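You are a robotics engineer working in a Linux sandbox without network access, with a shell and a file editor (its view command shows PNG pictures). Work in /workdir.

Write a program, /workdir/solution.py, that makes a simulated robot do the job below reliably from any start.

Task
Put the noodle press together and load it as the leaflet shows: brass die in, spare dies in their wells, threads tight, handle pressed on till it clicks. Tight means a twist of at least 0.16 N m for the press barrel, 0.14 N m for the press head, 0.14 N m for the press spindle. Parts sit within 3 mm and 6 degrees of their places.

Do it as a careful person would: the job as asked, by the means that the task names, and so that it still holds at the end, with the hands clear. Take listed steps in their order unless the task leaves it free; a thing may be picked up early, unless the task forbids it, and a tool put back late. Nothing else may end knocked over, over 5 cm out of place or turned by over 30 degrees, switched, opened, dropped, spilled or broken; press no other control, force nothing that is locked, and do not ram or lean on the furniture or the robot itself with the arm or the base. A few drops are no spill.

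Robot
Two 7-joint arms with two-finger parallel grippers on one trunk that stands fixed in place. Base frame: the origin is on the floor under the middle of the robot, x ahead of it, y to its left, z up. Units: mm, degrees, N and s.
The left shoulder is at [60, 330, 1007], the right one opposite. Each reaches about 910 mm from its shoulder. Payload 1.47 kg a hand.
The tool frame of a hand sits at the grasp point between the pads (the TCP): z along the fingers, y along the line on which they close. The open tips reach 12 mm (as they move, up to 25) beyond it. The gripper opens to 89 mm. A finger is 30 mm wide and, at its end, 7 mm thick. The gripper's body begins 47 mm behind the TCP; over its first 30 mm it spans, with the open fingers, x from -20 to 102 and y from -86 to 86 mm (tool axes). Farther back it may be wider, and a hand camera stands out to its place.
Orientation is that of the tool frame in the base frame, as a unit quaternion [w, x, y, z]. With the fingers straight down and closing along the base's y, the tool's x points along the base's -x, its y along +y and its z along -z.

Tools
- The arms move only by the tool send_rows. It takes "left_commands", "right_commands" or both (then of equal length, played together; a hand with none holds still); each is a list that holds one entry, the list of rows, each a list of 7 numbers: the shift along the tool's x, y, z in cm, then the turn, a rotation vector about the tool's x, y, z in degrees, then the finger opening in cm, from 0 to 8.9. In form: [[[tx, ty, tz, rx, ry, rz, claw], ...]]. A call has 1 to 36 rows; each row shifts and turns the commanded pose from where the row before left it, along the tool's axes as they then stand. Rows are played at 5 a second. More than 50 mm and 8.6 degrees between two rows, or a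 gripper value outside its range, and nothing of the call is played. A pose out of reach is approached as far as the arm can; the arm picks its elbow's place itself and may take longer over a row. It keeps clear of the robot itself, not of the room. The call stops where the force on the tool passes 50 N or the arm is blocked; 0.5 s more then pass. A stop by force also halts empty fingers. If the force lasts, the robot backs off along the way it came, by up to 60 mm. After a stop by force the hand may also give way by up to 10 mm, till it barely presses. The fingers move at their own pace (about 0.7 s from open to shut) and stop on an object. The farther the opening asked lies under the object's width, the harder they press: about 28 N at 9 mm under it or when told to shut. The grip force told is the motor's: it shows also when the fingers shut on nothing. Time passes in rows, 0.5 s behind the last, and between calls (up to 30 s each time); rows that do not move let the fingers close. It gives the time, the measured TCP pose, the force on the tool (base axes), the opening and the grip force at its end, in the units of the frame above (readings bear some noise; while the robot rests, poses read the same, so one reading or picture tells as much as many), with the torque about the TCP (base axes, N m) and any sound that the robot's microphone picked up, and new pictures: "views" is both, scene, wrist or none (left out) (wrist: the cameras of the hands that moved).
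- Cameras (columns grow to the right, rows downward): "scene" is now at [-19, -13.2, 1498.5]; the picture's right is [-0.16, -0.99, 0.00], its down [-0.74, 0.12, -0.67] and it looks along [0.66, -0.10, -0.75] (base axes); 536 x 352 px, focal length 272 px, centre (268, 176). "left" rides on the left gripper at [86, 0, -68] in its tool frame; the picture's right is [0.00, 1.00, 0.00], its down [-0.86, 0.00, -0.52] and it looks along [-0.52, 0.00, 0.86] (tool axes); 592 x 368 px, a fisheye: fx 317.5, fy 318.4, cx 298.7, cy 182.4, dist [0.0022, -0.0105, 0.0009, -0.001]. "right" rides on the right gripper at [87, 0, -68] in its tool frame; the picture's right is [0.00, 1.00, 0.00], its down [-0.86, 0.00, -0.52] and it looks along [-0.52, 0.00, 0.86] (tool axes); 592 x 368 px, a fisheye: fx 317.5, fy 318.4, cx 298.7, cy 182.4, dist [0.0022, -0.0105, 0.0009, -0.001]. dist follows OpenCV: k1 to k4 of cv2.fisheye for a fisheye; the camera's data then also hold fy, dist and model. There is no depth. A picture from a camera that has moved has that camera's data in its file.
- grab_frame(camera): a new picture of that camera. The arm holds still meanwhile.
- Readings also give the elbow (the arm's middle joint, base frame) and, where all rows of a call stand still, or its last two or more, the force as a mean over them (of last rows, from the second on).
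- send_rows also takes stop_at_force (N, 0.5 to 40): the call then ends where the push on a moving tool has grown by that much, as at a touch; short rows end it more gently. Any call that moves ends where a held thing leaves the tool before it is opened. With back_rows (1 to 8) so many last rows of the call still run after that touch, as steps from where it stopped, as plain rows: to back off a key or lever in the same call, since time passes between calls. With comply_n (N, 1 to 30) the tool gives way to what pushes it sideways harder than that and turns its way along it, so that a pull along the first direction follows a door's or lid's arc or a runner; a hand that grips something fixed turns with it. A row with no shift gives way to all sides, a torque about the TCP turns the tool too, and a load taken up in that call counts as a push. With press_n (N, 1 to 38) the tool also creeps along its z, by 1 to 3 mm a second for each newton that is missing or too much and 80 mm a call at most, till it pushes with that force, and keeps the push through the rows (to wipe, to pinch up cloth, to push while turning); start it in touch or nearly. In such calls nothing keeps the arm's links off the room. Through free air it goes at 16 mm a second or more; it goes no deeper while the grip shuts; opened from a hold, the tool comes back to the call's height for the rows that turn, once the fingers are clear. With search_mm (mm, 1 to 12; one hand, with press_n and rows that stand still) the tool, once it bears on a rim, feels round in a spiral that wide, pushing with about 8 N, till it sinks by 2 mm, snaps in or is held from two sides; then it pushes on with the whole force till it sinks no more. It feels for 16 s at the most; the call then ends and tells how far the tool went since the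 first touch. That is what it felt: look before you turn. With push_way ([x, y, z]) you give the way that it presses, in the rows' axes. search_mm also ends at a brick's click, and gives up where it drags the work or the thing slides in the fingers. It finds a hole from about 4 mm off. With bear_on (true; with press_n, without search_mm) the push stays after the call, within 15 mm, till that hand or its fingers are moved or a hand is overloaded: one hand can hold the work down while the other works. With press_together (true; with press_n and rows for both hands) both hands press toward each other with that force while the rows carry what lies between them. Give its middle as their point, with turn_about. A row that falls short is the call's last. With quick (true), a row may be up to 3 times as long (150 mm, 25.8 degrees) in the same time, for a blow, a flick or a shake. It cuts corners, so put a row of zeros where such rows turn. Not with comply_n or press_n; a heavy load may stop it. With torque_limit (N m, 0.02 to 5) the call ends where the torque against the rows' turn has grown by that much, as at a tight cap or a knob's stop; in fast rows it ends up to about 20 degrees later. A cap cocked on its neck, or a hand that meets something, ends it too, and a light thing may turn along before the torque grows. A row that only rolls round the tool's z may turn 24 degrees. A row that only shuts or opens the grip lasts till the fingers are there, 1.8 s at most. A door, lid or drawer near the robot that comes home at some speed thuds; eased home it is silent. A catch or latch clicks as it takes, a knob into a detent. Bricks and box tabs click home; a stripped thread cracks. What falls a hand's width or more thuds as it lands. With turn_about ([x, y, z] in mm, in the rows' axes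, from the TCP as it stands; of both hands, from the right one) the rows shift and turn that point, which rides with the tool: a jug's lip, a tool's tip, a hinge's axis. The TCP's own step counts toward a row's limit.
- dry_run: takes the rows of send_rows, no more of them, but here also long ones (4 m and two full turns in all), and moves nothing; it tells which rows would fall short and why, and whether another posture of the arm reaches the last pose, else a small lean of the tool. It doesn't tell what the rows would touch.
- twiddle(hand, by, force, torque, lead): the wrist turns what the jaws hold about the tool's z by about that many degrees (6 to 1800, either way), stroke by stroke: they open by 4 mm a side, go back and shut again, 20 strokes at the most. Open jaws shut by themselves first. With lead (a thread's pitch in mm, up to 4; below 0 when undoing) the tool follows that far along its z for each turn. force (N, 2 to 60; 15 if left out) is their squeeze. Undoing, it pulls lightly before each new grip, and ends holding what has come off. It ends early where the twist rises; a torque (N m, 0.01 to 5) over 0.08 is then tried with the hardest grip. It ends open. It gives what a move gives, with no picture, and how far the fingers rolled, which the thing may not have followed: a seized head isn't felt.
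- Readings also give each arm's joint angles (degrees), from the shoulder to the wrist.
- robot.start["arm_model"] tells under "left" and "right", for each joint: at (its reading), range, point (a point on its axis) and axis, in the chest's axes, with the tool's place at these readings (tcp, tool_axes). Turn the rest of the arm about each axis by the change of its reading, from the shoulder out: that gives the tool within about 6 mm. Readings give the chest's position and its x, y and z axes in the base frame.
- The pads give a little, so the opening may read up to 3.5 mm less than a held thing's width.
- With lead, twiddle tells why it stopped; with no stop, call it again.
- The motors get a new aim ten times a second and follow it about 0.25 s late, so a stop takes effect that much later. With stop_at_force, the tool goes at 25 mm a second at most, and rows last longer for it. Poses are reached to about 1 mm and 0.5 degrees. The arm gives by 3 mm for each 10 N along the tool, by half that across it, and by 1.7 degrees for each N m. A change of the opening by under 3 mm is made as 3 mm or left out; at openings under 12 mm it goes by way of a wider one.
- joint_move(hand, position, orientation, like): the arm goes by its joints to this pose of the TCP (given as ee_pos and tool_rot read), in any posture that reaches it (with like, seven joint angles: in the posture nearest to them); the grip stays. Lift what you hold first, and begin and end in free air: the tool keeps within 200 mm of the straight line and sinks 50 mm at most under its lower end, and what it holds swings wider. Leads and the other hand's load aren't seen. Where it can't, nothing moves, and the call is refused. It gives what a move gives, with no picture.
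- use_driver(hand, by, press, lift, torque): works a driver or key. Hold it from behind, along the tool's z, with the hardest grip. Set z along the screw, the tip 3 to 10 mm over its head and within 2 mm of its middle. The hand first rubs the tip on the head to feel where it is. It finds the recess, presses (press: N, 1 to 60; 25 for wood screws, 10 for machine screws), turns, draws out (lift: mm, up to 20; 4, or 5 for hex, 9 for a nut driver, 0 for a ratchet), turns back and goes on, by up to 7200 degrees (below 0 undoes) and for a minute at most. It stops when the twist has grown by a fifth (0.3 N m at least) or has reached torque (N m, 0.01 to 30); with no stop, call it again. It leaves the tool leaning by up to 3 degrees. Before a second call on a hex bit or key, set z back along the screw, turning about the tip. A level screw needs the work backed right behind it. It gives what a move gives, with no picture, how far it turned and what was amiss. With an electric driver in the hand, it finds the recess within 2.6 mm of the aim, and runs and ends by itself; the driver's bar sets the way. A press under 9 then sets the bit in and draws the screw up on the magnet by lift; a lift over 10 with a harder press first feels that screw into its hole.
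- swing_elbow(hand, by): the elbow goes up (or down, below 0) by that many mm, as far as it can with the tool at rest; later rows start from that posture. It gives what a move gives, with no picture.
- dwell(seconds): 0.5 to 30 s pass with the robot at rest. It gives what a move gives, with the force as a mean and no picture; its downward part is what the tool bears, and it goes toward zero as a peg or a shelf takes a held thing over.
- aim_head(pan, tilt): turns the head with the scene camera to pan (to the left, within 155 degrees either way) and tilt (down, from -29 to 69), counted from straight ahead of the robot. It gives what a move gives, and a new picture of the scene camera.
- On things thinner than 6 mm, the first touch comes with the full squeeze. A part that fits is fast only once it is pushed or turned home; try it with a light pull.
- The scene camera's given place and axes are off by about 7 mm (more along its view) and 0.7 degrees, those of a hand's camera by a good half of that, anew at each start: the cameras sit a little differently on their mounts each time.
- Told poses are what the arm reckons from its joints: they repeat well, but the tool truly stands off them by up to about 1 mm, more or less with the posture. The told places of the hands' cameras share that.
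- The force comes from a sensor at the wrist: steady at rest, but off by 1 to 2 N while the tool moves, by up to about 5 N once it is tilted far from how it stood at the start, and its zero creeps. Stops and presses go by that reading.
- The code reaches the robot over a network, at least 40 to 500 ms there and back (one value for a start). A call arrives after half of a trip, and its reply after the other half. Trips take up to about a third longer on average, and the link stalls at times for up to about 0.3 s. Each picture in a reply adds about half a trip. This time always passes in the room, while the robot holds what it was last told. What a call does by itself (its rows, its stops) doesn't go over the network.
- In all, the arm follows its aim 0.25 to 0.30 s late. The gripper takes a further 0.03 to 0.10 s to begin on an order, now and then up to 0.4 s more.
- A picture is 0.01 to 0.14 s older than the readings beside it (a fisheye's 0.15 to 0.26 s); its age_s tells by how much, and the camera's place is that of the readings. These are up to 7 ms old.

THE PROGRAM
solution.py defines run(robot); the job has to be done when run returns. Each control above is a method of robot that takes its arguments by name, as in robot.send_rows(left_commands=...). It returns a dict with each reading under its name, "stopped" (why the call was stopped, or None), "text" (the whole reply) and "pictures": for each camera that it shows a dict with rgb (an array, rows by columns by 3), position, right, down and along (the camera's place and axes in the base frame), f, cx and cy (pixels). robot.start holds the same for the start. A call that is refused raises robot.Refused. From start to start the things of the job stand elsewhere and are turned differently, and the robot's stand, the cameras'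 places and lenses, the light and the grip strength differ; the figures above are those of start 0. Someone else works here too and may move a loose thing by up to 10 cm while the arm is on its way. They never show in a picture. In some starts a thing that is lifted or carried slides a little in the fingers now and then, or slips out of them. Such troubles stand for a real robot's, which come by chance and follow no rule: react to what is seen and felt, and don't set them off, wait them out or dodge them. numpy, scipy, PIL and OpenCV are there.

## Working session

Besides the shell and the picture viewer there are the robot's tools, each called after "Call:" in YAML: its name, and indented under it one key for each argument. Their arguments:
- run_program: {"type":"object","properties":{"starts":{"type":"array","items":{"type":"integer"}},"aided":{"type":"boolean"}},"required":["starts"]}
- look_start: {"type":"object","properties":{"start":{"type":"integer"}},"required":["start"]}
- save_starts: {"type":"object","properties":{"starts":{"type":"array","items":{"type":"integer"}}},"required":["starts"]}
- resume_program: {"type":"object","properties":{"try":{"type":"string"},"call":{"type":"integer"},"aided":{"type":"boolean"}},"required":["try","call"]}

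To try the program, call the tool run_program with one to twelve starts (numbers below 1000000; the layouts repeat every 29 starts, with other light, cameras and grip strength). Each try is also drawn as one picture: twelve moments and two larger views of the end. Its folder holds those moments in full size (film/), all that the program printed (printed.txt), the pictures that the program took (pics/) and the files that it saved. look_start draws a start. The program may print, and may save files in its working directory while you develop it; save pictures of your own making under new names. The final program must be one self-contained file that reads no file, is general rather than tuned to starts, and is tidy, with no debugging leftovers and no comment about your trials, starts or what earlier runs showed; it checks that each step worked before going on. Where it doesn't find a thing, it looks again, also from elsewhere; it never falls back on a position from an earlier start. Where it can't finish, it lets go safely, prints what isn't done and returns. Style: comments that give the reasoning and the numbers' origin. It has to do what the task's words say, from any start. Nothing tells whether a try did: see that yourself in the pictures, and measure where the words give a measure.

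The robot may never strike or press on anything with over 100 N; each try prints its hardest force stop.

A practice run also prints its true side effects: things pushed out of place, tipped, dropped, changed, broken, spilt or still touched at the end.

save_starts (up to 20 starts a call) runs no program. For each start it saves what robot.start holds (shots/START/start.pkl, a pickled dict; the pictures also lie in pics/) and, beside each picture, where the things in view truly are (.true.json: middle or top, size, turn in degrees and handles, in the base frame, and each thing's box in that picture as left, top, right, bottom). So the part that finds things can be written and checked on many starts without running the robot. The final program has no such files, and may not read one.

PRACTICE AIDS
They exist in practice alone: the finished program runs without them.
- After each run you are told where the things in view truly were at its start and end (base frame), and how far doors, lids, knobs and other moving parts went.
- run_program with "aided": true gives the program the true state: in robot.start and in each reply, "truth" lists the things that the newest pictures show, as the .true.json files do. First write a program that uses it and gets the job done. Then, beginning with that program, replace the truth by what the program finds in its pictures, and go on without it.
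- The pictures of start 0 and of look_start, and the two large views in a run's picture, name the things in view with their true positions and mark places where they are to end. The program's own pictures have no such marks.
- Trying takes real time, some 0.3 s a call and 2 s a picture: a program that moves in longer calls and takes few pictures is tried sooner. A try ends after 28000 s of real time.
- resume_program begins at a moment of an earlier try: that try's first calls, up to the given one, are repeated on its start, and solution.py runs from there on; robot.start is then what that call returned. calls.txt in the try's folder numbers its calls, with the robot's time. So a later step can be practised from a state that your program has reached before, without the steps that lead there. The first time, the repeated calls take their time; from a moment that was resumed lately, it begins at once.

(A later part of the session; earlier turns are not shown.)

```bash
cd /workdir && cat new/f_job.py
```

```text
# ---------------------------------------------------------------- the job

class Job:
    TRIES = 8       # for each step; a fallen part can take three of them to get back on its feet
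    # Where to try a part when it lands on its opening's rim: rings of about its clearance.
    PROBES = [0 * UP] + [radius * unit(angle) for radius, step in ((1.3, 90), (2.6, 45))
                         for angle in range(0, 360, step)]

    def __init__(self, robot):
        self.robot = robot
        self.bench = Bench()
        self.arms = [Arm(robot, "left"), Arm(robot, "right")]
        self.eyes = Eyes(self.bench)
        self.planner = Planner(self.bench, self.arms)
        self.busy = self.arms[1]    # the arm that is over the work; the other one is parked
        self.surveys = 0
        self.troubled = False   # the last step did not come to its end
        self.tables = {}        # the table's height as each camera has measured it
        self.twists = {}        # the greatest that each thread has borne

    # ---- moving about ----

    def home(self, arm):
        return Pose(self.bench.point(540, arm.sign * 420, 240), 0.0, 20.0)

    def park(self, arm):
        self.travel(arm, self.home(arm))
        if arm.wound():
            arm.unwind(self.home(arm))

    def travel(self, arm, goal, gap=None):
        if self.busy is not arm:
            self.park(self.busy)
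        self.busy = arm
        arm.go(*route(self.bench, arm, goal, arm.gap if gap is None else gap), gap=gap)

    def backed(self, arm, pose, distance):
        """The pose, drawn back along the fingers by as much of this as there is reach and room."""
        poses = pose.moved(-np.linspace(distance, 0, 10)[:, None] * pose.axes[:, 2])
        good = arm.reaches(poses) & (self.bench.clearance(poses, hand_balls(70)) > 10)
        return pose._replace(p=poses.p[good.argmax()]) if good.any() else pose

    # ---- looking ----

    def survey(self):
        """Both cameras look over their halves of the table, each time from somewhat elsewhere."""
        ahead, aside = ((0, 0), (-40, 50), (0, -40))[self.surveys % 3]
        self.surveys += 1
        for arm in sorted(self.arms, key=lambda arm: arm is not self.busy):
            arm.views = []
            for y, lean in ((50, 50), (160, 36), (270, 50), (380, 36))[::1 if arm is self.busy else -1]:
                place = self.bench.point(600 + ahead, arm.sign * (y + aside) - 50, 280)
                self.travel(arm, Pose(place, 0.0, lean), gap=60)
                arm.views.append(arm.look())
            if arm.mount is None:
                arm.mount = self.eyes.seat(arm.views)
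        self.eyes.survey([view for arm in self.arms for view in arm.views])

    def regard(self, arm, point, distance, swing=0, least=15, aside=0):
        """A view of a point with the least lean that serves, or None."""
        heading = arm.radial(point) + swing
        for lean in range(least, 62, 5):
            # The point is kept a little above the picture's middle, off the fingers.
            ahead = View.SEAT + distance * np.array([-0.45, 0, 0.89]) + (0, aside, 0)
            pose = Pose(point - tool(heading, lean) @ ahead, heading, lean)
            if arm.reaches(pose) and self.bench.clearance(pose, hand_balls(60))[0] > 20:
                self.travel(arm, pose, gap=60)
                return arm.look()
        return None

    def inspect(self, arm, part):
        """Look down into a part's opening, and measure the press anew."""
        least = (35, 25, 15)[self.surveys % 3]      # after trouble, with the glare elsewhere
        for distance in range(190, 360, 40):
            view = self.regard(arm, self.bench.target(part.name, part.rim), distance, 0, least)
            if view is not None:
                self.eyes.refit(view)
                return view
        raise Trouble(f"the {arm.side} camera cannot get over the press")

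    def calibrate(self, arm):
        """Views of the stand from several sides and heights, with it in the middle and at the
        sides of the picture, fix the camera's true mount and the table's height."""
        views = [self.regard(arm, self.bench.target("", 10), *how) for how in (
            (270, 0, 25, -150), (270, 0, 25, 150), (240, 60, 25), (220, 20, 45), (215, 0, 15), (240, -60, 25))]
        views = [view for view in views if view is not None]
        if len(views) < 3:
            raise Trouble(f"the {arm.side} camera cannot get round the stand")
        arm.mount, self.bench.stand = self.eyes.calibrate(views, arm.mount)
        for view in arm.views:
            view.mounted(arm.mount)
        self.tables[arm.side] = self.bench.stand.foot[2]
        self.bench.stand = self.bench.stand.moved((self.bench.table - self.bench.stand.foot[2]) * UP)
        self.bench.level(np.mean(list(self.tables.values())))

    def get_ready(self):
        if self.bench.stand is None:
            self.survey()
        for arm in self.arms[::-1]:
            if arm.side not in self.tables:
                self.calibrate(arm)

    # ---- picking up and setting down ----

    def lifted(self, arm, pose):
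        """The pose, raised until the load is free of holder or tube, but so little that a part
        stays on its foot if it slips."""
        poses = pose.moved(np.arange(11, 42, 3)[:, None] * UP)
        free = self.bench.clearance(poses, arm.hold.balls()) > 6
        return pose._replace(p=poses.p[free.argmax() if free.any() else -1])

    def pick(self, plan):
        arm, part, bench = plan.arm, plan.hold.part, self.bench
        name, rise = part.name, plan.rise()
        if arm.wound():
            self.park(arm)
        # First from high enough to clear the part if it has been moved a little, then from close by.
        for back, span in ((80, 42), (0, 6)):
            self.travel(arm, self.backed(arm, plan.grasp(bench.loose[name]).moved(rise), back), gap=plan.opening)
            spot, likeness = self.eyes.locate(arm.look(), name, span)
            if likeness < SEEN * LOOKS[name][0] / 0.7 or np.linalg.norm(spot.foot - bench.loose[name].foot) > 12:
                raise Trouble(f"the {name} is no longer where it was")
            bench.loose[name] = spot
        pose = plan.grasp(spot)
        arm.go(pose.moved(rise - 8 * UP))
        if arm.move(pose, step=5, stop_at_force=6) and arm.now().p[2] > pose.p[2] + 3:
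            raise Trouble(f"the fingers met something on their way down to the {name}")
        if not arm.reply["stopped"]:
            arm.settle(pose)
        else:
            arm.move(arm.now().moved(UP))       # off the table, so that the jaws can close
        self.eyes.fallen.add(name)
        if name == "dough":
            # It dents from 7 N; 4 mm under its width is 2 N, which carries it.  Squeezed and in the
            # fingers' shade it has no clear edges to measure.
            arm.grip(part.width - 4, plan.hold)
        else:
            if plan.opening > part.width + 21:      # a bar that is swung into line rides up on the pads
                arm.grip(0)
                arm.grip(part.width + 8)
            arm.grip(0, plan.hold)
            spot, likeness = self.eyes.locate(arm.look(), name, 4)
            if likeness < 0.5 * SEEN:
                arm.grip(plan.opening)
                raise Trouble(f"the {name} sits wrongly in the jaws")
        arm.hold = plan.hold.measured(arm.hand(), spot)
        del bench.loose[name]
        arm.go(self.lifted(arm, arm.now()), step=10)

    def let_go(self, arm):
        plan = Plan(arm, arm.hold, arm.now(), tilt=arm.hold.lean - arm.now().lean)
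        arm.grip(arm.hold.part.width + 12)
        arm.go(arm.now().moved(plan.rise()), step=12)

    def set_down(self, arm, pose):
        """Carry the held part to this pose on the table and leave it there."""
        name = arm.hold.part.name
        self.travel(arm, self.lifted(arm, pose))
        arm.move(pose.moved(-6 * UP), step=2, stop_at_force=3)
        self.bench.loose[name] = self.bench.settled(name, arm.hold.spot(arm.hand()))
        self.let_go(arm)

    def examine(self, name):
        """Look at a fallen part from three sides.  Slanting views tell it from a rim that it lies on."""
        middle = self.bench.loose[name].place(SHAPES[name].middle)
        arm = min(self.arms, key=lambda arm: np.linalg.norm(middle - arm.shoulder) - 100 * (arm is self.busy))
        views = [self.regard(arm, middle, 190, -35 * side, least, 120 * side)
                 or self.regard(arm, middle, 260, 0, 10, 140 * side) for side, least in ((-1, 10), (0, 50), (1, 10))]
        views = [view for view in views if view is not None]
        if views:
            self.eyes.study(views, name)

    def stand_up(self, part):
        """Take a part to a free place, and turn it toward upright on the way."""
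        if part.name == "head" and self.bench.loose["head"].tilt > 1:
            part = part._replace(width=62, band=(0, 12.5))      # its disc covers the knob
        # As deep a hold as there is room for; in an opening, the rim is in the fingers' way.
        low = part.band[0] + 2 if part.band[0] else -np.inf
        for sunk in range(0, 25, 3):
            plan = self.planner.carry(part._replace(low=low, sunk=sunk), False)
            if plan is not None:
                self.pick(plan)
                return self.set_down(plan.arm, plan.put)
        raise Trouble(f"no hand can take the {part.name} where it is")

    def fetch(self, part):
        """Pick a part up and carry it to just over its opening, and measure the press from there."""
        bench, name = self.bench, part.name
        for _ in range(6):
            if name not in bench.loose:
                self.eyes.fallen.add(name)
                raise Trouble(f"the {name} is not to be seen")
            if name in self.eyes.fallen:
                self.examine(name)
            # Only a part that rests flat on the table sits in the hand as it is reckoned to.
            # The spindle cannot be stood up there, so it goes in from lying, or from wherever it stands.
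            spot = bench.loose[name]
            flat = resting(name, bench.point(0, 0), 0, part.lies[0] * (name == "spindle"))
            ready = (abs(spot.tilt - flat.tilt) < 1 and abs(spot.foot[2] - flat.foot[2]) < 1
                     or name == "spindle" and spot.tilt < 1)
            plan = self.planner.carry(part, True) if ready else None
            if plan is not None:
                break
            self.stand_up(part)
        else:
            raise Trouble(f"the {name} cannot be brought to where a hand can use it")
        arm = plan.arm
        if name in WELLS:
            self.inspect(arm, part)
        self.pick(plan)
        # It may slide by 15 mm on the way.  The barrel has to clear the die as well.
        height = part.rim + 16 + 10 * (name == "barrel")
        self.travel(arm, arm.hold.pose(bench.target(name, height), plan.put.heading))
        view = arm.look()
        arm.hold, stand = self.eyes.slide(view, arm.hold), bench.stand
        self.eyes.refit(view, arm.hold)
        if name in WELLS:       # from so low, the picture only tells that the press is still there
            bench.stand = stand
        return plan

    def foot_height(self, arm):
        return arm.hand().place(arm.hold.foot)[2] - self.bench.table

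    def lower(self, plan, offset, height, force=4, pushes=3):
        """Let the part down beside its target by `offset` until it touches or its foot is at
        `height`.  Within the opening's chamfer further pushes guide it in.  Tells the foot's height."""
        arm, part = plan.arm, plan.hold.part

        def pose(height):
            return arm.hold.pose(self.bench.target(part.name, height) + offset, plan.put.heading)

        if self.foot_height(arm) < part.rim + 4:
            arm.go(arm.now().moved((part.rim + 5 - self.foot_height(arm)) * UP), step=5)
        arm.go(pose(part.rim + 5), step=10)
        arm.settle(pose(part.rim + 5))
        for _ in range(pushes):
            arm.move(pose(height), step=1.5, stop_at_force=force)
            if not part.rest + 2 < self.foot_height(arm) < part.rim - 1:
                break
        return self.foot_height(arm)

    def set_in(self, part):
        """Dies, dough and piston are lowered into their openings and let go."""
        bench, name = self.bench, part.name
        # A part may have fallen into its place.  The brass die's socket can hold it askew, 4 mm too high.
        if name == "brass die" and bench.astray(name) < 6:
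            self.examine(name)
        if bench.astray(name) < (3 if name == "brass die" else 6):
            del bench.loose[name]
        for _ in range(3):
            if name in bench.loose:
                plan = self.fetch(part)
                if not any(self.lower(plan, offset, part.rest - 3 * (name in WELLS)) < part.rest + 2.5
                           for offset in self.PROBES):
                    raise Trouble(f"the {name} does not go in")
                self.let_go(plan.arm)
                bench.fit(name, part.home)
            if self.eyes.seated(self.inspect(self.busy, part), name):
                return
            if name not in bench.loose:
                self.eyes.fallen.add(name)
                break
        raise Trouble(f"the {name} is not in its place")

    # ---- threads ----

    def turn(self, arm, axis, heading, step, pitch=0.0, **options):
        """Turn the hand about the upright line through `axis`, following a thread's pitch."""
        start = arm.aimed()
        poses = [Pose(axis + turned(angle * UP) @ (start.p - axis) + pitch * angle / 360 * UP,
                      start.heading + angle, start.lean) for angle in spaced(0, heading - start.heading, step)]
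        return arm.play(poses, **options)

    def tighten(self, plan, axis, zero, name):
        """Go on in steps of 2 degrees, of about 0.1 N m, while the hand has sweep left.  Tells whether
        the twist got to 1.6 times what is asked: that margin is about eight times the reading's noise."""
        arm = plan.arm
        while arm.aimed().heading > plan.put.heading - plan.sweep + 1:
            self.turn(arm, axis, arm.aimed().heading - 2, 2, rest=3)
            twist = arm.twist(axis) - zero
            self.twists[name] = max(self.twists.get(name, 0), twist)
            if twist >= 1.6 * PARTS[name].tight:
                return True
        return False

    def engage(self, part):
        """Set a part on its thread and give it a first turn; a light pull tells if it has caught."""
        plan = self.fetch(part)
        arm = plan.arm
        for offset in self.PROBES:
            if self.lower(plan, offset, part.rest - 5) > part.rest + 3.5:
                continue
            arm.move(arm.aimed().moved(-1.5 * UP))
            self.turn(arm, self.bench.target("", 0) + offset, plan.put.heading - plan.sweep, 7, part.pitch,
                      torque_limit=0.13)
            arm.sync()
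            before, angle = arm.now(), plan.put.heading - arm.now().heading
            arm.move(before.moved(5 * UP), step=1.5, rest=2)    # the arm gives: about 4 N
            if arm.now().p[2] < before.p[2] + 3:
                arm.move(before)
                self.bench.fit(part.name, part.rest - part.pitch * angle / 360)
                return self.let_go(arm)
        raise Trouble(f"the {part.name}'s thread does not catch")

    def screw_on(self, part):
        """Stroke by stroke, since the tool's own axis cannot be set upright that far out."""
        bench, name = self.bench, part.name
        if name not in bench.fitted:
            self.engage(part)
        plan = self.planner.in_place(part, self.busy)
        arm, first, height = plan.arm, plan.put.heading, bench.fitted[name].foot[2]
        self.travel(arm, plan.hold.pose(bench.target("", height), first).moved(plan.rise()), gap=part.width + 12)
        self.eyes.refit(arm.look())
        axis, seated = bench.target("", 0), 0
        pose = plan.hold.pose(bench.target("", height), first)
        if arm.move(pose, step=5, stop_at_force=6):
            raise Trouble(f"the fingers met something on their way down to the {name}")
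        # Pads slip and strokes are cut short, so twice the thread's turns are allowed for.
        for _ in range(int(((height - part.home) / part.pitch + 0.5) * 720 / plan.sweep) + 2):
            arm.sync()
            arm.move(plan.hold.pose(bench.target("", height), first), rest=2)
            arm.grip(0, plan.hold)
            # A stop takes effect 0.25 s late, so the stroke is slow where the seat may come.
            near = height - part.home < part.pitch * (plan.sweep + 40) / 360
            stopped = self.turn(arm, axis, first - plan.sweep, 3.4 if near else 7, part.pitch, torque_limit=0.13)
            height = max(height - part.pitch * (first - arm.now().heading) / 360, part.home)
            bench.fit(name, height)
            arm.grip(part.width + 12)
            tight = False
            if stopped and near:
                # The sensor's zero changes with the wrist's turn, so it is read here, with open jaws.
                zero = arm.twist(axis)
                arm.grip(0, plan.hold)
                tight = self.tighten(plan, axis, zero, name)
                arm.grip(part.width + 12)
            # On the thin spindle the pads may slip before it is tight; the handle finishes that.
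            seated += height == part.home or bool(stopped and near)
            if tight or name == "spindle" and seated > 1:
                bench.fit(name, part.home)
                return arm.go(arm.now().moved(plan.rise()), step=12)
            self.turn(arm, axis, first, 8)
        raise Trouble(f"the {name} does not get tight")

    # ---- the handle ----

    def key(self, plan, offset):
        """Turn the handle on the spindle's top under a light push until it drops onto the square."""
        arm, part, axis = plan.arm, plan.hold.part, self.bench.target("", 0) + offset
        top = self.lower(plan, offset, part.rest - 4, force=3, pushes=1)
        if top > part.rim - 6:
            zero = arm.twist(axis)
            arm.move(arm.aimed().moved(-3 * UP))
            for heading in spaced(plan.put.heading, plan.put.heading - plan.sweep, 4):
                self.turn(arm, axis, heading, 4, rest=2)
                if arm.twist(axis) - zero > 0.1:    # just on, and wedged: back to the middle of its play
                    self.turn(arm, axis, heading + 7, 7, rest=2)
                    break
                if self.foot_height(arm) < top - 2.2:
                    break
            # Friction may hold it halfway; each push starts afresh from where the square has led the hand.
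            for _ in range(3):
                before = self.foot_height(arm)
                arm.sync()
                arm.move(arm.now().moved((part.rest - 4 - before) * UP), step=1.5, stop_at_force=5)
                if not part.rest + 2 < self.foot_height(arm) < before - 1:
                    break
        return self.foot_height(arm) < part.rim - 7

    def fit_handle(self, part):
        bench = self.bench
        if part.name not in bench.fitted:
            plan = self.fetch(part)
            arm = plan.arm
            arm.heard.clear()
            offset = next((offset for offset in self.PROBES if self.key(plan, offset)), None)
            if offset is None:
                raise Trouble("the handle does not find the spindle's square")
            # A handle that has given way in the jaws is as low as one that is on the square, but it
            # cannot twist the spindle.  Like a ratchet it is set on anew when the sweep is used up.
            axis, rounds = bench.target("", 0) + offset, 0
            while not self.tighten(plan, axis, arm.twist(axis), "spindle") and not self.clicked(arm):
                rounds += 1
                self.turn(arm, axis, arm.aimed().heading + 5, 5)
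                if rounds > 4 or not self.key(plan, offset):
                    raise Trouble("the handle does not tighten the spindle")
            bench.fit(part.name, part.rest, arm.hold.spot(arm.hand()).way)
            self.let_go(arm)
        self.click(part)

    @staticmethod
    def clicked(arm):
        return any("snap" in sound or "click" in sound for sound in arm.heard)

    def click(self, part):
        """The pads would slide on the hub, so the shut fingertips push on its top."""
        arm, top = self.busy, self.bench.target("", part.rest + part.height)
        heading = arm.radial(top)
        for lean in range(8, 50, 2):    # leaning, they touch with their low edge
            pose = Pose(top - tool(heading, lean) @ (-14, 0, tip(0)), heading, lean)
            if arm.reaches(pose.moved(15 * UP)):
                break
        self.travel(arm, pose.moved(15 * UP), gap=0)
        arm.grip(0)
        arm.move(pose.moved(-6 * UP), step=1.5, stop_at_force=4)
        # The arm gives about 1 mm for each N.  A catch takes 35 N at most, and the robot stops at 50.
        for _ in range(18):
            if self.clicked(arm) or arm.force()[2] > 42:
                break
            arm.move(arm.aimed().moved(arm.force() * (0.3, 0.3, 0) - 3 * UP), rest=3)
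        arm.move(pose.moved(15 * UP), step=10)
        arm.sync()
        if not self.clicked(arm):
            raise Trouble("the handle has not clicked")

    # ---- trouble ----

    def free_hand(self):
        """Leave what the hand holds where it is safe, and lift the hand off the work."""
        arm = self.busy
        arm.sync()
        if arm.hold is not None and not arm.move(arm.now().moved(25 * UP), step=4, stop_at_force=5):
            part = arm.hold.part
            if part.name == "spindle" and "holder" in self.bench.loose and abs(arm.hold.lean) < 62:
                holder = self.bench.loose["holder"].foot
                pose = arm.hold.pose(holder, arm.radial(holder))
            else:
                pose = self.planner.rid(arm)
            if pose is not None:
                return self.set_down(arm, pose)
        # It is fast on the press, or gone.
        arm.grip(min(max(arm.read("finger_gap") + 12, arm.gap), 89))
        arm.move(arm.now().moved(30 * UP), step=6, stop_at_force=10)
        arm.sync()

    def attempt(self, step, *arguments):
        """Whether the step got done; after any trouble the hand is freed and the table looked over."""
        for _ in range(self.TRIES):
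            try:
                if self.troubled:
                    self.free_hand()
                    self.survey()
                self.troubled = True
                step(*arguments)
                self.troubled = False
                return True
            except (Trouble, self.robot.Refused) as trouble:
                print(f"Trouble: {trouble}.")
        return False

    def work(self):
        for arm in self.arms:
            arm.unwind(self.home(arm))
        left = list(PARTS)
        if self.attempt(self.get_ready):
            for name, part in PARTS.items():
                step = self.screw_on if part.pitch else self.fit_handle if name == "handle" else self.set_in
                # Each part of the press needs those before it; the spare dies need none.
                if (name == left[0] or name in WELLS) and self.attempt(step, part):
                    left.remove(name)
        self.attempt(self.park, self.busy)
        left += [f"{name}'s thread" for name, part in PARTS.items()
                 if name not in left and self.twists.get(name, 0) < part.tight]
        print(f"Not done: {', '.join(left)}." if left else "The press is assembled and loaded.")


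def run(robot):
    Job(robot).work()
```

```bash
cd /workdir && cat new/c_view.py
```

```text
# ---------------------------------------------------------------- pictures

SEEN = 0.3      # a likeness halfway between a thing's and that of the bare table


def hidden(points, eye, tubes):
    """Which points have one of these tubes between them and the eye."""
    length = np.linalg.norm(tubes[:, 3:6] - tubes[:, :3], axis=1)
    axis = (tubes[:, 3:6] - tubes[:, :3]) / length[:, None]
    start, ray = points[:, None] - tubes[:, :3], (eye - points)[:, None]
    h, dh = (start * axis).sum(2), (ray * axis).sum(2) + 1e-9
    start, ray = start - h[..., None] * axis, ray - dh[..., None] * axis
    # The tubes are shrunk by 0.2 mm, so that they do not hide their own edges.
    first, last = np.sort(np.clip([(0.2 - h) / dh, (length - 0.2 - h) / dh], 0, 1), axis=0)
    a, b, c = (ray * ray).sum(2) + 1e-9, (start * ray).sum(2), (start * start).sum(2)
    near, enter, leave = (np.sqrt(np.abs(c + 2 * b * t + a * t * t))
                          for t in (np.clip(-b / a, first, last), first, last))
    solid = (tubes[:, 7] == 0) | (np.maximum(enter, leave) > tubes[:, 7] + 0.2)
    return ((last > first) & (near < tubes[:, 6] - 0.2) & solid).any(1)


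def dotted(a, b, spacing):
    """Points along a line, each with the line's direction."""
    a, b = np.array(a, float), np.array(b, float)
    length = np.linalg.norm(b - a)
    count = max(1, int(length / spacing))
    share = (np.arange(count)[:, None] + 0.5) / count
    return np.hstack([a + (b - a) * share, np.tile((b - a) / length, (count, 1))])


def outline(shape, eye, spacing):
    """The edges that a shape shows to `eye`, all in its own axes: points with their directions."""
    edges = []
    for *ends, outer, inner in shape.tubes:
        a, b = np.reshape(ends, (2, 3))
        axis = (b - a) / np.linalg.norm(b - a)
        front = eye - a - (eye - a) @ axis * axis + 1e-9
        distance = np.linalg.norm(front)
        front = front / distance
        side = np.cross(axis, front)
        for end, radius in product((a, b), (outer, inner)):
            angle = np.linspace(0, 2 * np.pi, int(2 * np.pi * radius / spacing), endpoint=False)
            c, s = np.cos(angle)[:, None], np.sin(angle)[:, None]
            edges.append(np.hstack([end + radius * (c * front + s * side), c * side - s * front]))
        if distance > outer:
            c = outer / distance
            for s in (-1, 1):
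                flank = outer * (c * front + s * np.sqrt(1 - c * c) * side)
                edges.append(dotted(a + flank, b + flank, spacing))
    if shape.plate:
        square = np.array([(1, 1), (-1, 1), (-1, -1), (1, -1), (1, 1)])
        plate, label = square * PLATE[:2], square * LABEL[1:] + (LABEL[0], 0)
        for a, b in zip(plate, plate[1:]):
            # A side that faces the eye ends at its rounded lower edge, 4 mm off the table.
            z = 4 if (eye[:2] - a) @ (a + b) > 0 else PLATE[2]
            edges.append(dotted((*a, z), (*b, z), spacing))
        edges += [dotted((*a, PLATE[2] + 0.5), (*b, PLATE[2] + 0.5), spacing)
                  for a, b in zip(label, label[1:])]
    edges = np.vstack(edges)
    return edges[~hidden(edges[:, :3], eye, shape.tubes)]


def finger_edges(gap):
    """The edges of both fingers that the hand's camera sees against the table, in tool axes."""
    lines = [((-14.1, -0.2, -33), (-14.1, -0.2, -3)), ((-12, -0.2, -1.4), (12, -0.2, -1.4)),
             ((15, 3, -1.3), (15, 6, -1.3)), ((15, 7.2, -2), (15, 7.2, -15)),
             ((15, 9.7, -20), (15, 9.7, -35))]
    ends = np.array(lines) + (0, gap / 2, tip(gap))
    return np.vstack([dotted(*(pair * (1, s, 1)), 0.7) for pair in ends for s in (-1, 1)])


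class View:
    """A picture of a hand's camera."""
    # Where the camera is told to sit in tool axes, and its right, down and along as columns.
    SEAT = np.array([86.3, 0, -67.4])
    AXES = np.array([[0, -0.8557, -0.5175], [1, 0, 0], [0, -0.5175, 0.8557]])
    # Brightness and two colour contrasts: brass and dough differ from wood more in hue.
    CHANNELS = np.array([[1 / 3, 1 / 3, 1 / 3], [1.2, -1.2, 0], [0.4, 0.4, -0.8]], np.float32)

    def __init__(self, picture, tcp, gap, mount):
        self.picture, self.gap = picture, gap
        self.told = np.column_stack([picture[key] for key in ("right", "down", "along")])
        self.hand = Spot(tcp, self.told @ self.AXES.T)
        self.rgb = picture["rgb"].astype(np.float32)
        self.wood = np.median(self.rgb[:240:4, 60:-60:4].reshape(-1, 3), axis=0)
        self.sharp = cv2.GaussianBlur(self.rgb @ self.CHANNELS.T, (0, 0), 0.7)
        self.mounted(mount)

    def mounted(self, mount):
        """Set the camera's shift and turn against its told seat."""
        self.eye = self.hand.place(self.SEAT) + self.told @ mount[:3]
        self.frame = self.told @ turned(mount[3:])
        self.kept = {}

    def project(self, points):
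        """Pixels as complex numbers, by the fisheye model of OpenCV."""
        lens = self.picture
        x, y, z = np.moveaxis((points - self.eye) @ self.frame, -1, 0)
        r = np.hypot(x, y) + 1e-9
        angle = np.arctan2(r, z)
        bent = angle * np.polyval([*lens["dist"][::-1], 1], np.minimum(angle, 1.3) ** 2) / r
        return lens["cx"] + lens["f"] * bent * x + 1j * (lens["cy"] + lens["fy"] * bent * y)

    @staticmethod
    def sample(image, pixels):
        pixels = np.atleast_2d(pixels)
        return cv2.remap(image, np.float32(pixels.real), np.float32(pixels.imag), cv2.INTER_LINEAR)

    def free(self):
        """1 in the picture, 0 on the fingers and their links."""
        if "free" not in self.kept:
            self.kept["free"] = free = np.ones(self.rgb.shape[:2], np.float32)
            boxes = [(16, (-1, 8), (-18, 0)), (16, (-1, 11), (-42, -16)),
                     (17, (2, 22), (-58, -38)), (17, (4, 45), (-85, -56))]
            for (x, ys, zs), s in product(boxes, (-1, 1)):
                corners = (lattice((-x, x), ys, zs) + (0, self.gap / 2, tip(self.gap))) * (1, s, 1)
                pixels = self.project(self.hand.place(corners))
                cv2.fillConvexPoly(free, cv2.convexHull(np.int32(np.c_[pixels.real, pixels.imag])), 0)
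        return self.kept["free"]

    def tints(self, points):
        """Brightness, greenness and blueness at these points, as logarithms against the wood that
        fills most of the picture: that takes out light and colour cast.  Unseen ones are masked."""
        pixels = self.project(points)
        tints = np.log((self.sample(self.rgb, pixels) + 15) / (self.wood + 15))
        tints = tints @ np.array([[1 / 3, -1, -1], [1 / 3, 1, 0], [1 / 3, 0, 1]])
        return np.ma.array(tints, mask=np.dstack([self.sample(self.free(), pixels) < 0.99] * 3))

    def field(self, blur, masked):
        """For each pixel the direction of its edge, as a doubled angle whose size goes to 1 from
        a contrast of about a tenth on; then a 1 to count the pixel."""
        if (blur, masked) not in self.kept:
            smooth = cv2.GaussianBlur(self.sharp, (0, 0), blur)
            dy, dx = np.gradient(smooth, axis=(0, 1))
            faint = 0.04 * (smooth[..., 0] + 30) / np.hypot(blur, 1)
            square = ((dx + 1j * dy) ** 2).sum(2) / ((dx * dx + dy * dy).sum(2) + faint ** 2)
            field = np.float32(np.dstack([square.real, square.imag, np.ones(square.shape)]))
            self.kept[blur, masked] = field * self.free()[..., None] if masked else field
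        return self.kept[blur, masked]

    def traced(self, edges, spot):
        """The pixels of these edge points, and the directions across the edges there."""
        pixels = self.project(spot.place(edges[:, :3]))
        along = self.project(spot.place(edges[:, :3] + 0.1 * edges[:, 3:])) - pixels
        return pixels, 1j * along / (np.abs(along) + 1e-9)

    def agreement(self, edges, spot, shifts, blur, masked):
        """For each shift of a thing: the summed agreement of the picture's edge directions with
        these edges (1 along, -1 across), and how many of them are in sight."""
        pixels, across = self.traced(edges, spot)
        world = spot.place(edges[:, :3])
        # Exact for the edges' middle, and to first order for the others against it.
        middle = world.mean(0)
        slope = np.array([self.project(world + step) - pixels for step in np.eye(3)])
        common = self.project(middle + shifts) - self.project(middle)
        found = self.sample(self.field(blur, masked),
                            pixels + common[:, None] + shifts @ (slope - slope.mean(1)[:, None]))
        double = np.complex64(across ** 2)
        return found[..., 0] @ double.real + found[..., 1] @ double.imag, found[..., 2].sum(1)

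    def visible(self, shape, spot, others, spacing, fingers=True):
        """The edges of a thing that neither the tubes `others` nor the fingers hide, and how
        many there would be without them.  What is between the fingers is in front of them."""
        edges = outline(shape, spot.local(self.eye), spacing)
        world = spot.place(edges[:, :3])
        seen = ~hidden(world, self.eye, others)
        if fingers:
            pixels, free = self.project(world), self.free()
            between = np.abs(self.hand.local(world)[:, 1]) < self.gap / 2 + 1
            seen &= np.where(between, self.sample(np.ones_like(free), pixels)[0], self.sample(free, pixels)[0]) > 0.99
        return edges[seen], len(edges)

    def snap(self, edges, spot, reach):
        """For each edge point the strongest edge of the picture within `reach` pixels across it:
        the points that have one, its pixels and the directions across."""
        pixels, across = self.traced(edges, spot)
        if not len(edges):
            return edges[:, :3], pixels, across
        steps = np.arange(-reach - 1, reach + 1.01, 0.5)
        profile = sum(self.sample(self.sharp, pixels[:, None] + (steps + 1j * aside) * across[:, None])
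                      for aside in (-1.2, 0, 1.2)) / 3
        strength = np.linalg.norm(np.gradient(profile, axis=1), axis=2)
        strength /= profile[..., 0].mean(1, keepdims=True) + 30
        peak = np.zeros(strength.shape, bool)
        peak[:, 1:-1] = (strength[:, 1:-1] >= strength[:, :-2]) & (strength[:, 1:-1] > strength[:, 2:])
        # All clear edges count alike, so that the nearest of them is taken.
        weight = peak * np.minimum(strength, 0.08) * np.exp(-0.5 * (steps / (0.7 * reach)) ** 2)
        best = np.clip(weight.argmax(1), 1, len(steps) - 2)
        a, b, c = (strength[np.arange(len(best)), best + k] for k in (-1, 0, 1))
        offset = steps[best] + 0.25 * (a - c) / np.minimum(a - 2 * b + c, -1e-9)
        good = (weight.max(1) > 0) & (b > 0.012)    # above the wood's grain
        return edges[good, :3], (pixels + offset * across)[good], across[good]


def fit(scene, spread, reaches, found=None):
    """The numbers x, within about `spread` of zero, that lay models on the pictures' edges.
    `scene(x)` lists (view, function that gives the edges, spot).  Each round pairs the edges
    anew within its reach, but the first one may be given its pairs."""
    spread = np.array(spread, float)
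    x = np.zeros(len(spread))
    for reach in reaches:
        found = found or [view.snap(edges(), spot, reach) for view, edges, spot in scene(x)]

        def misses(x):
            return np.concatenate([((view.project(spot.place(points)) - pixels) * across.conj()).real
                                   for (view, _, spot), (points, pixels, across) in zip(scene(x), found)])

        for _ in range(3):      # Gauss-Newton with Cauchy's weights, which ignore wrong pairs
            miss = misses(x)
            slope = np.array([(misses(x + 0.01 * step) - miss) / 0.01 for step in np.eye(len(x))])
            weighted = slope / (1 + (4 * miss / reach) ** 2)
            x = x - np.linalg.solve(weighted @ slope.T + np.diag(spread ** -2),
                                    weighted @ miss + x / spread ** 2)
        found = None
    return x


class Sight(NamedTuple):
    """A shape, the pictures that it is sought in, and the tubes that may hide it."""
    shape: Shape
    views: list
    others: np.ndarray

    def likeness(self, spot):
        """How well the pictures show it there (up to 1), and how many pictures' worth of it is in
        sight.  The 0.15 keeps a mere sliver from scoring."""
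        total = count = 0.0
        for view in self.views:
            edges, whole = view.visible(self.shape, spot, self.others, 2.0)
            if len(edges):
                total += view.agreement(edges, spot, np.zeros((1, 3)), 1.0, False)[0][0] / whole
                count += len(edges) / whole
        return total / (count + 0.15), count

    def evidence(self, spot):
        """How much of the pictures' edges it explains there, counting what is likelier than not
        to be its own.  By likeness alone, the side of a thing that has the fewest edges would win."""
        edges = [view.visible(self.shape, spot, self.others, 2.0)[0] for view in self.views]
        return sum(view.agreement(own, spot, np.zeros((1, 3)), 1.0, False)[0][0] - SEEN * len(own)
                   for view, own in zip(self.views, edges) if len(own))

    def scores(self, spots, shifts):
        """The rough likeness of each of these spots with each of these shifts."""
        total, count = np.zeros((2, len(spots), len(shifts)))
        wide = np.abs(shifts).max() > 20    # then the fingers hide other edges at each shift
        for (i, spot), view in product(enumerate(spots), self.views):
            edges, whole = view.visible(self.shape, spot, self.others[:0] if wide else self.others, 3.5, not wide)
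            if len(edges):
                agree, seen = view.agreement(edges, spot, shifts, 1.5, wide)
                total[i] += agree / whole
                count[i] += seen / whole
        return total / (count + 0.15)

    def search(self, spots, shifts, less=0):
        """The best of these spots with the best of these shifts, and its score."""
        scores = self.scores(spots, shifts) - less
        i, j = np.unravel_index(scores.argmax(), scores.shape)
        return spots[i].moved(shifts[j]), scores[i, j]

    def near(self, place):
        """With only the four pictures that show this place best."""
        return self._replace(views=sorted(self.views, key=lambda view: np.linalg.norm(view.eye - place))[:4])

    def stepped(self, spot, shift, turn):
        """The spot, shifted and then turned about its middle by a rotation vector."""
        axes = turned(turn) @ spot.axes
        return Spot(spot.place(self.shape.middle) + shift - axes @ self.shape.middle, axes)

    def refine(self, spot, spread):
        """The spot, fitted in x, y, z, turn and, if `spread` goes on, tip about x and y.
        `spread` tells how far each is to be expected."""
        free = np.flatnonzero(spread)

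        def placed(x):
            step = np.zeros(6)
            step[free] = x
            return self.stepped(spot, step[:3], step[[4, 5, 3]])

        def scene(x):
            at = placed(x)
            return [(view, lambda view=view: view.visible(self.shape, at, self.others, 1.5)[0], at)
                    for view in self.views]

        return placed(fit(scene, np.array(spread)[free], (4, 2.5, 2)))

    def track(self, spot, span, spread, turns=(0,)):
        """Search level within `span`, at each of these turns, then refine."""
        steps = np.linspace(-span, span, 2 * min(span, 14) + 1)
        spots = [self.stepped(spot, 0, turn * UP) for turn in turns]
        return self.refine(self.search(spots, lattice(steps, steps, [0]))[0], spread)

    def tint(self, spot):
        """Its colour.  Points inside it lie within its outline from any side.  Glare
        bleaches the metal parts, so the brighter half of the pictures is left out."""
        cloud = lattice(np.linspace(0.25, 0.75, 3), *[np.linspace(-0.45, 0.45, 5)] * 2)
        points = np.vstack([t[:3] + cloud[:, :1] * (t[3:6] - t[:3])
                            + t[6] * cloud[:, 1:] @ np.linalg.svd([t[3:6] - t[:3]])[2][1:]
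                            for t in spot.tubes(self.shape) if np.linalg.norm(t[3:6] - t[:3]) > 3])
        each = [np.ma.compress_rows(view.tints(points)[0]) for view in self.views]
        each = sorted(tuple(np.median(tints, axis=0)) for tints in each if len(tints) > 8)
        return np.median(each[:(len(each) + 1) // 2], axis=0) if each else np.zeros(3)
```

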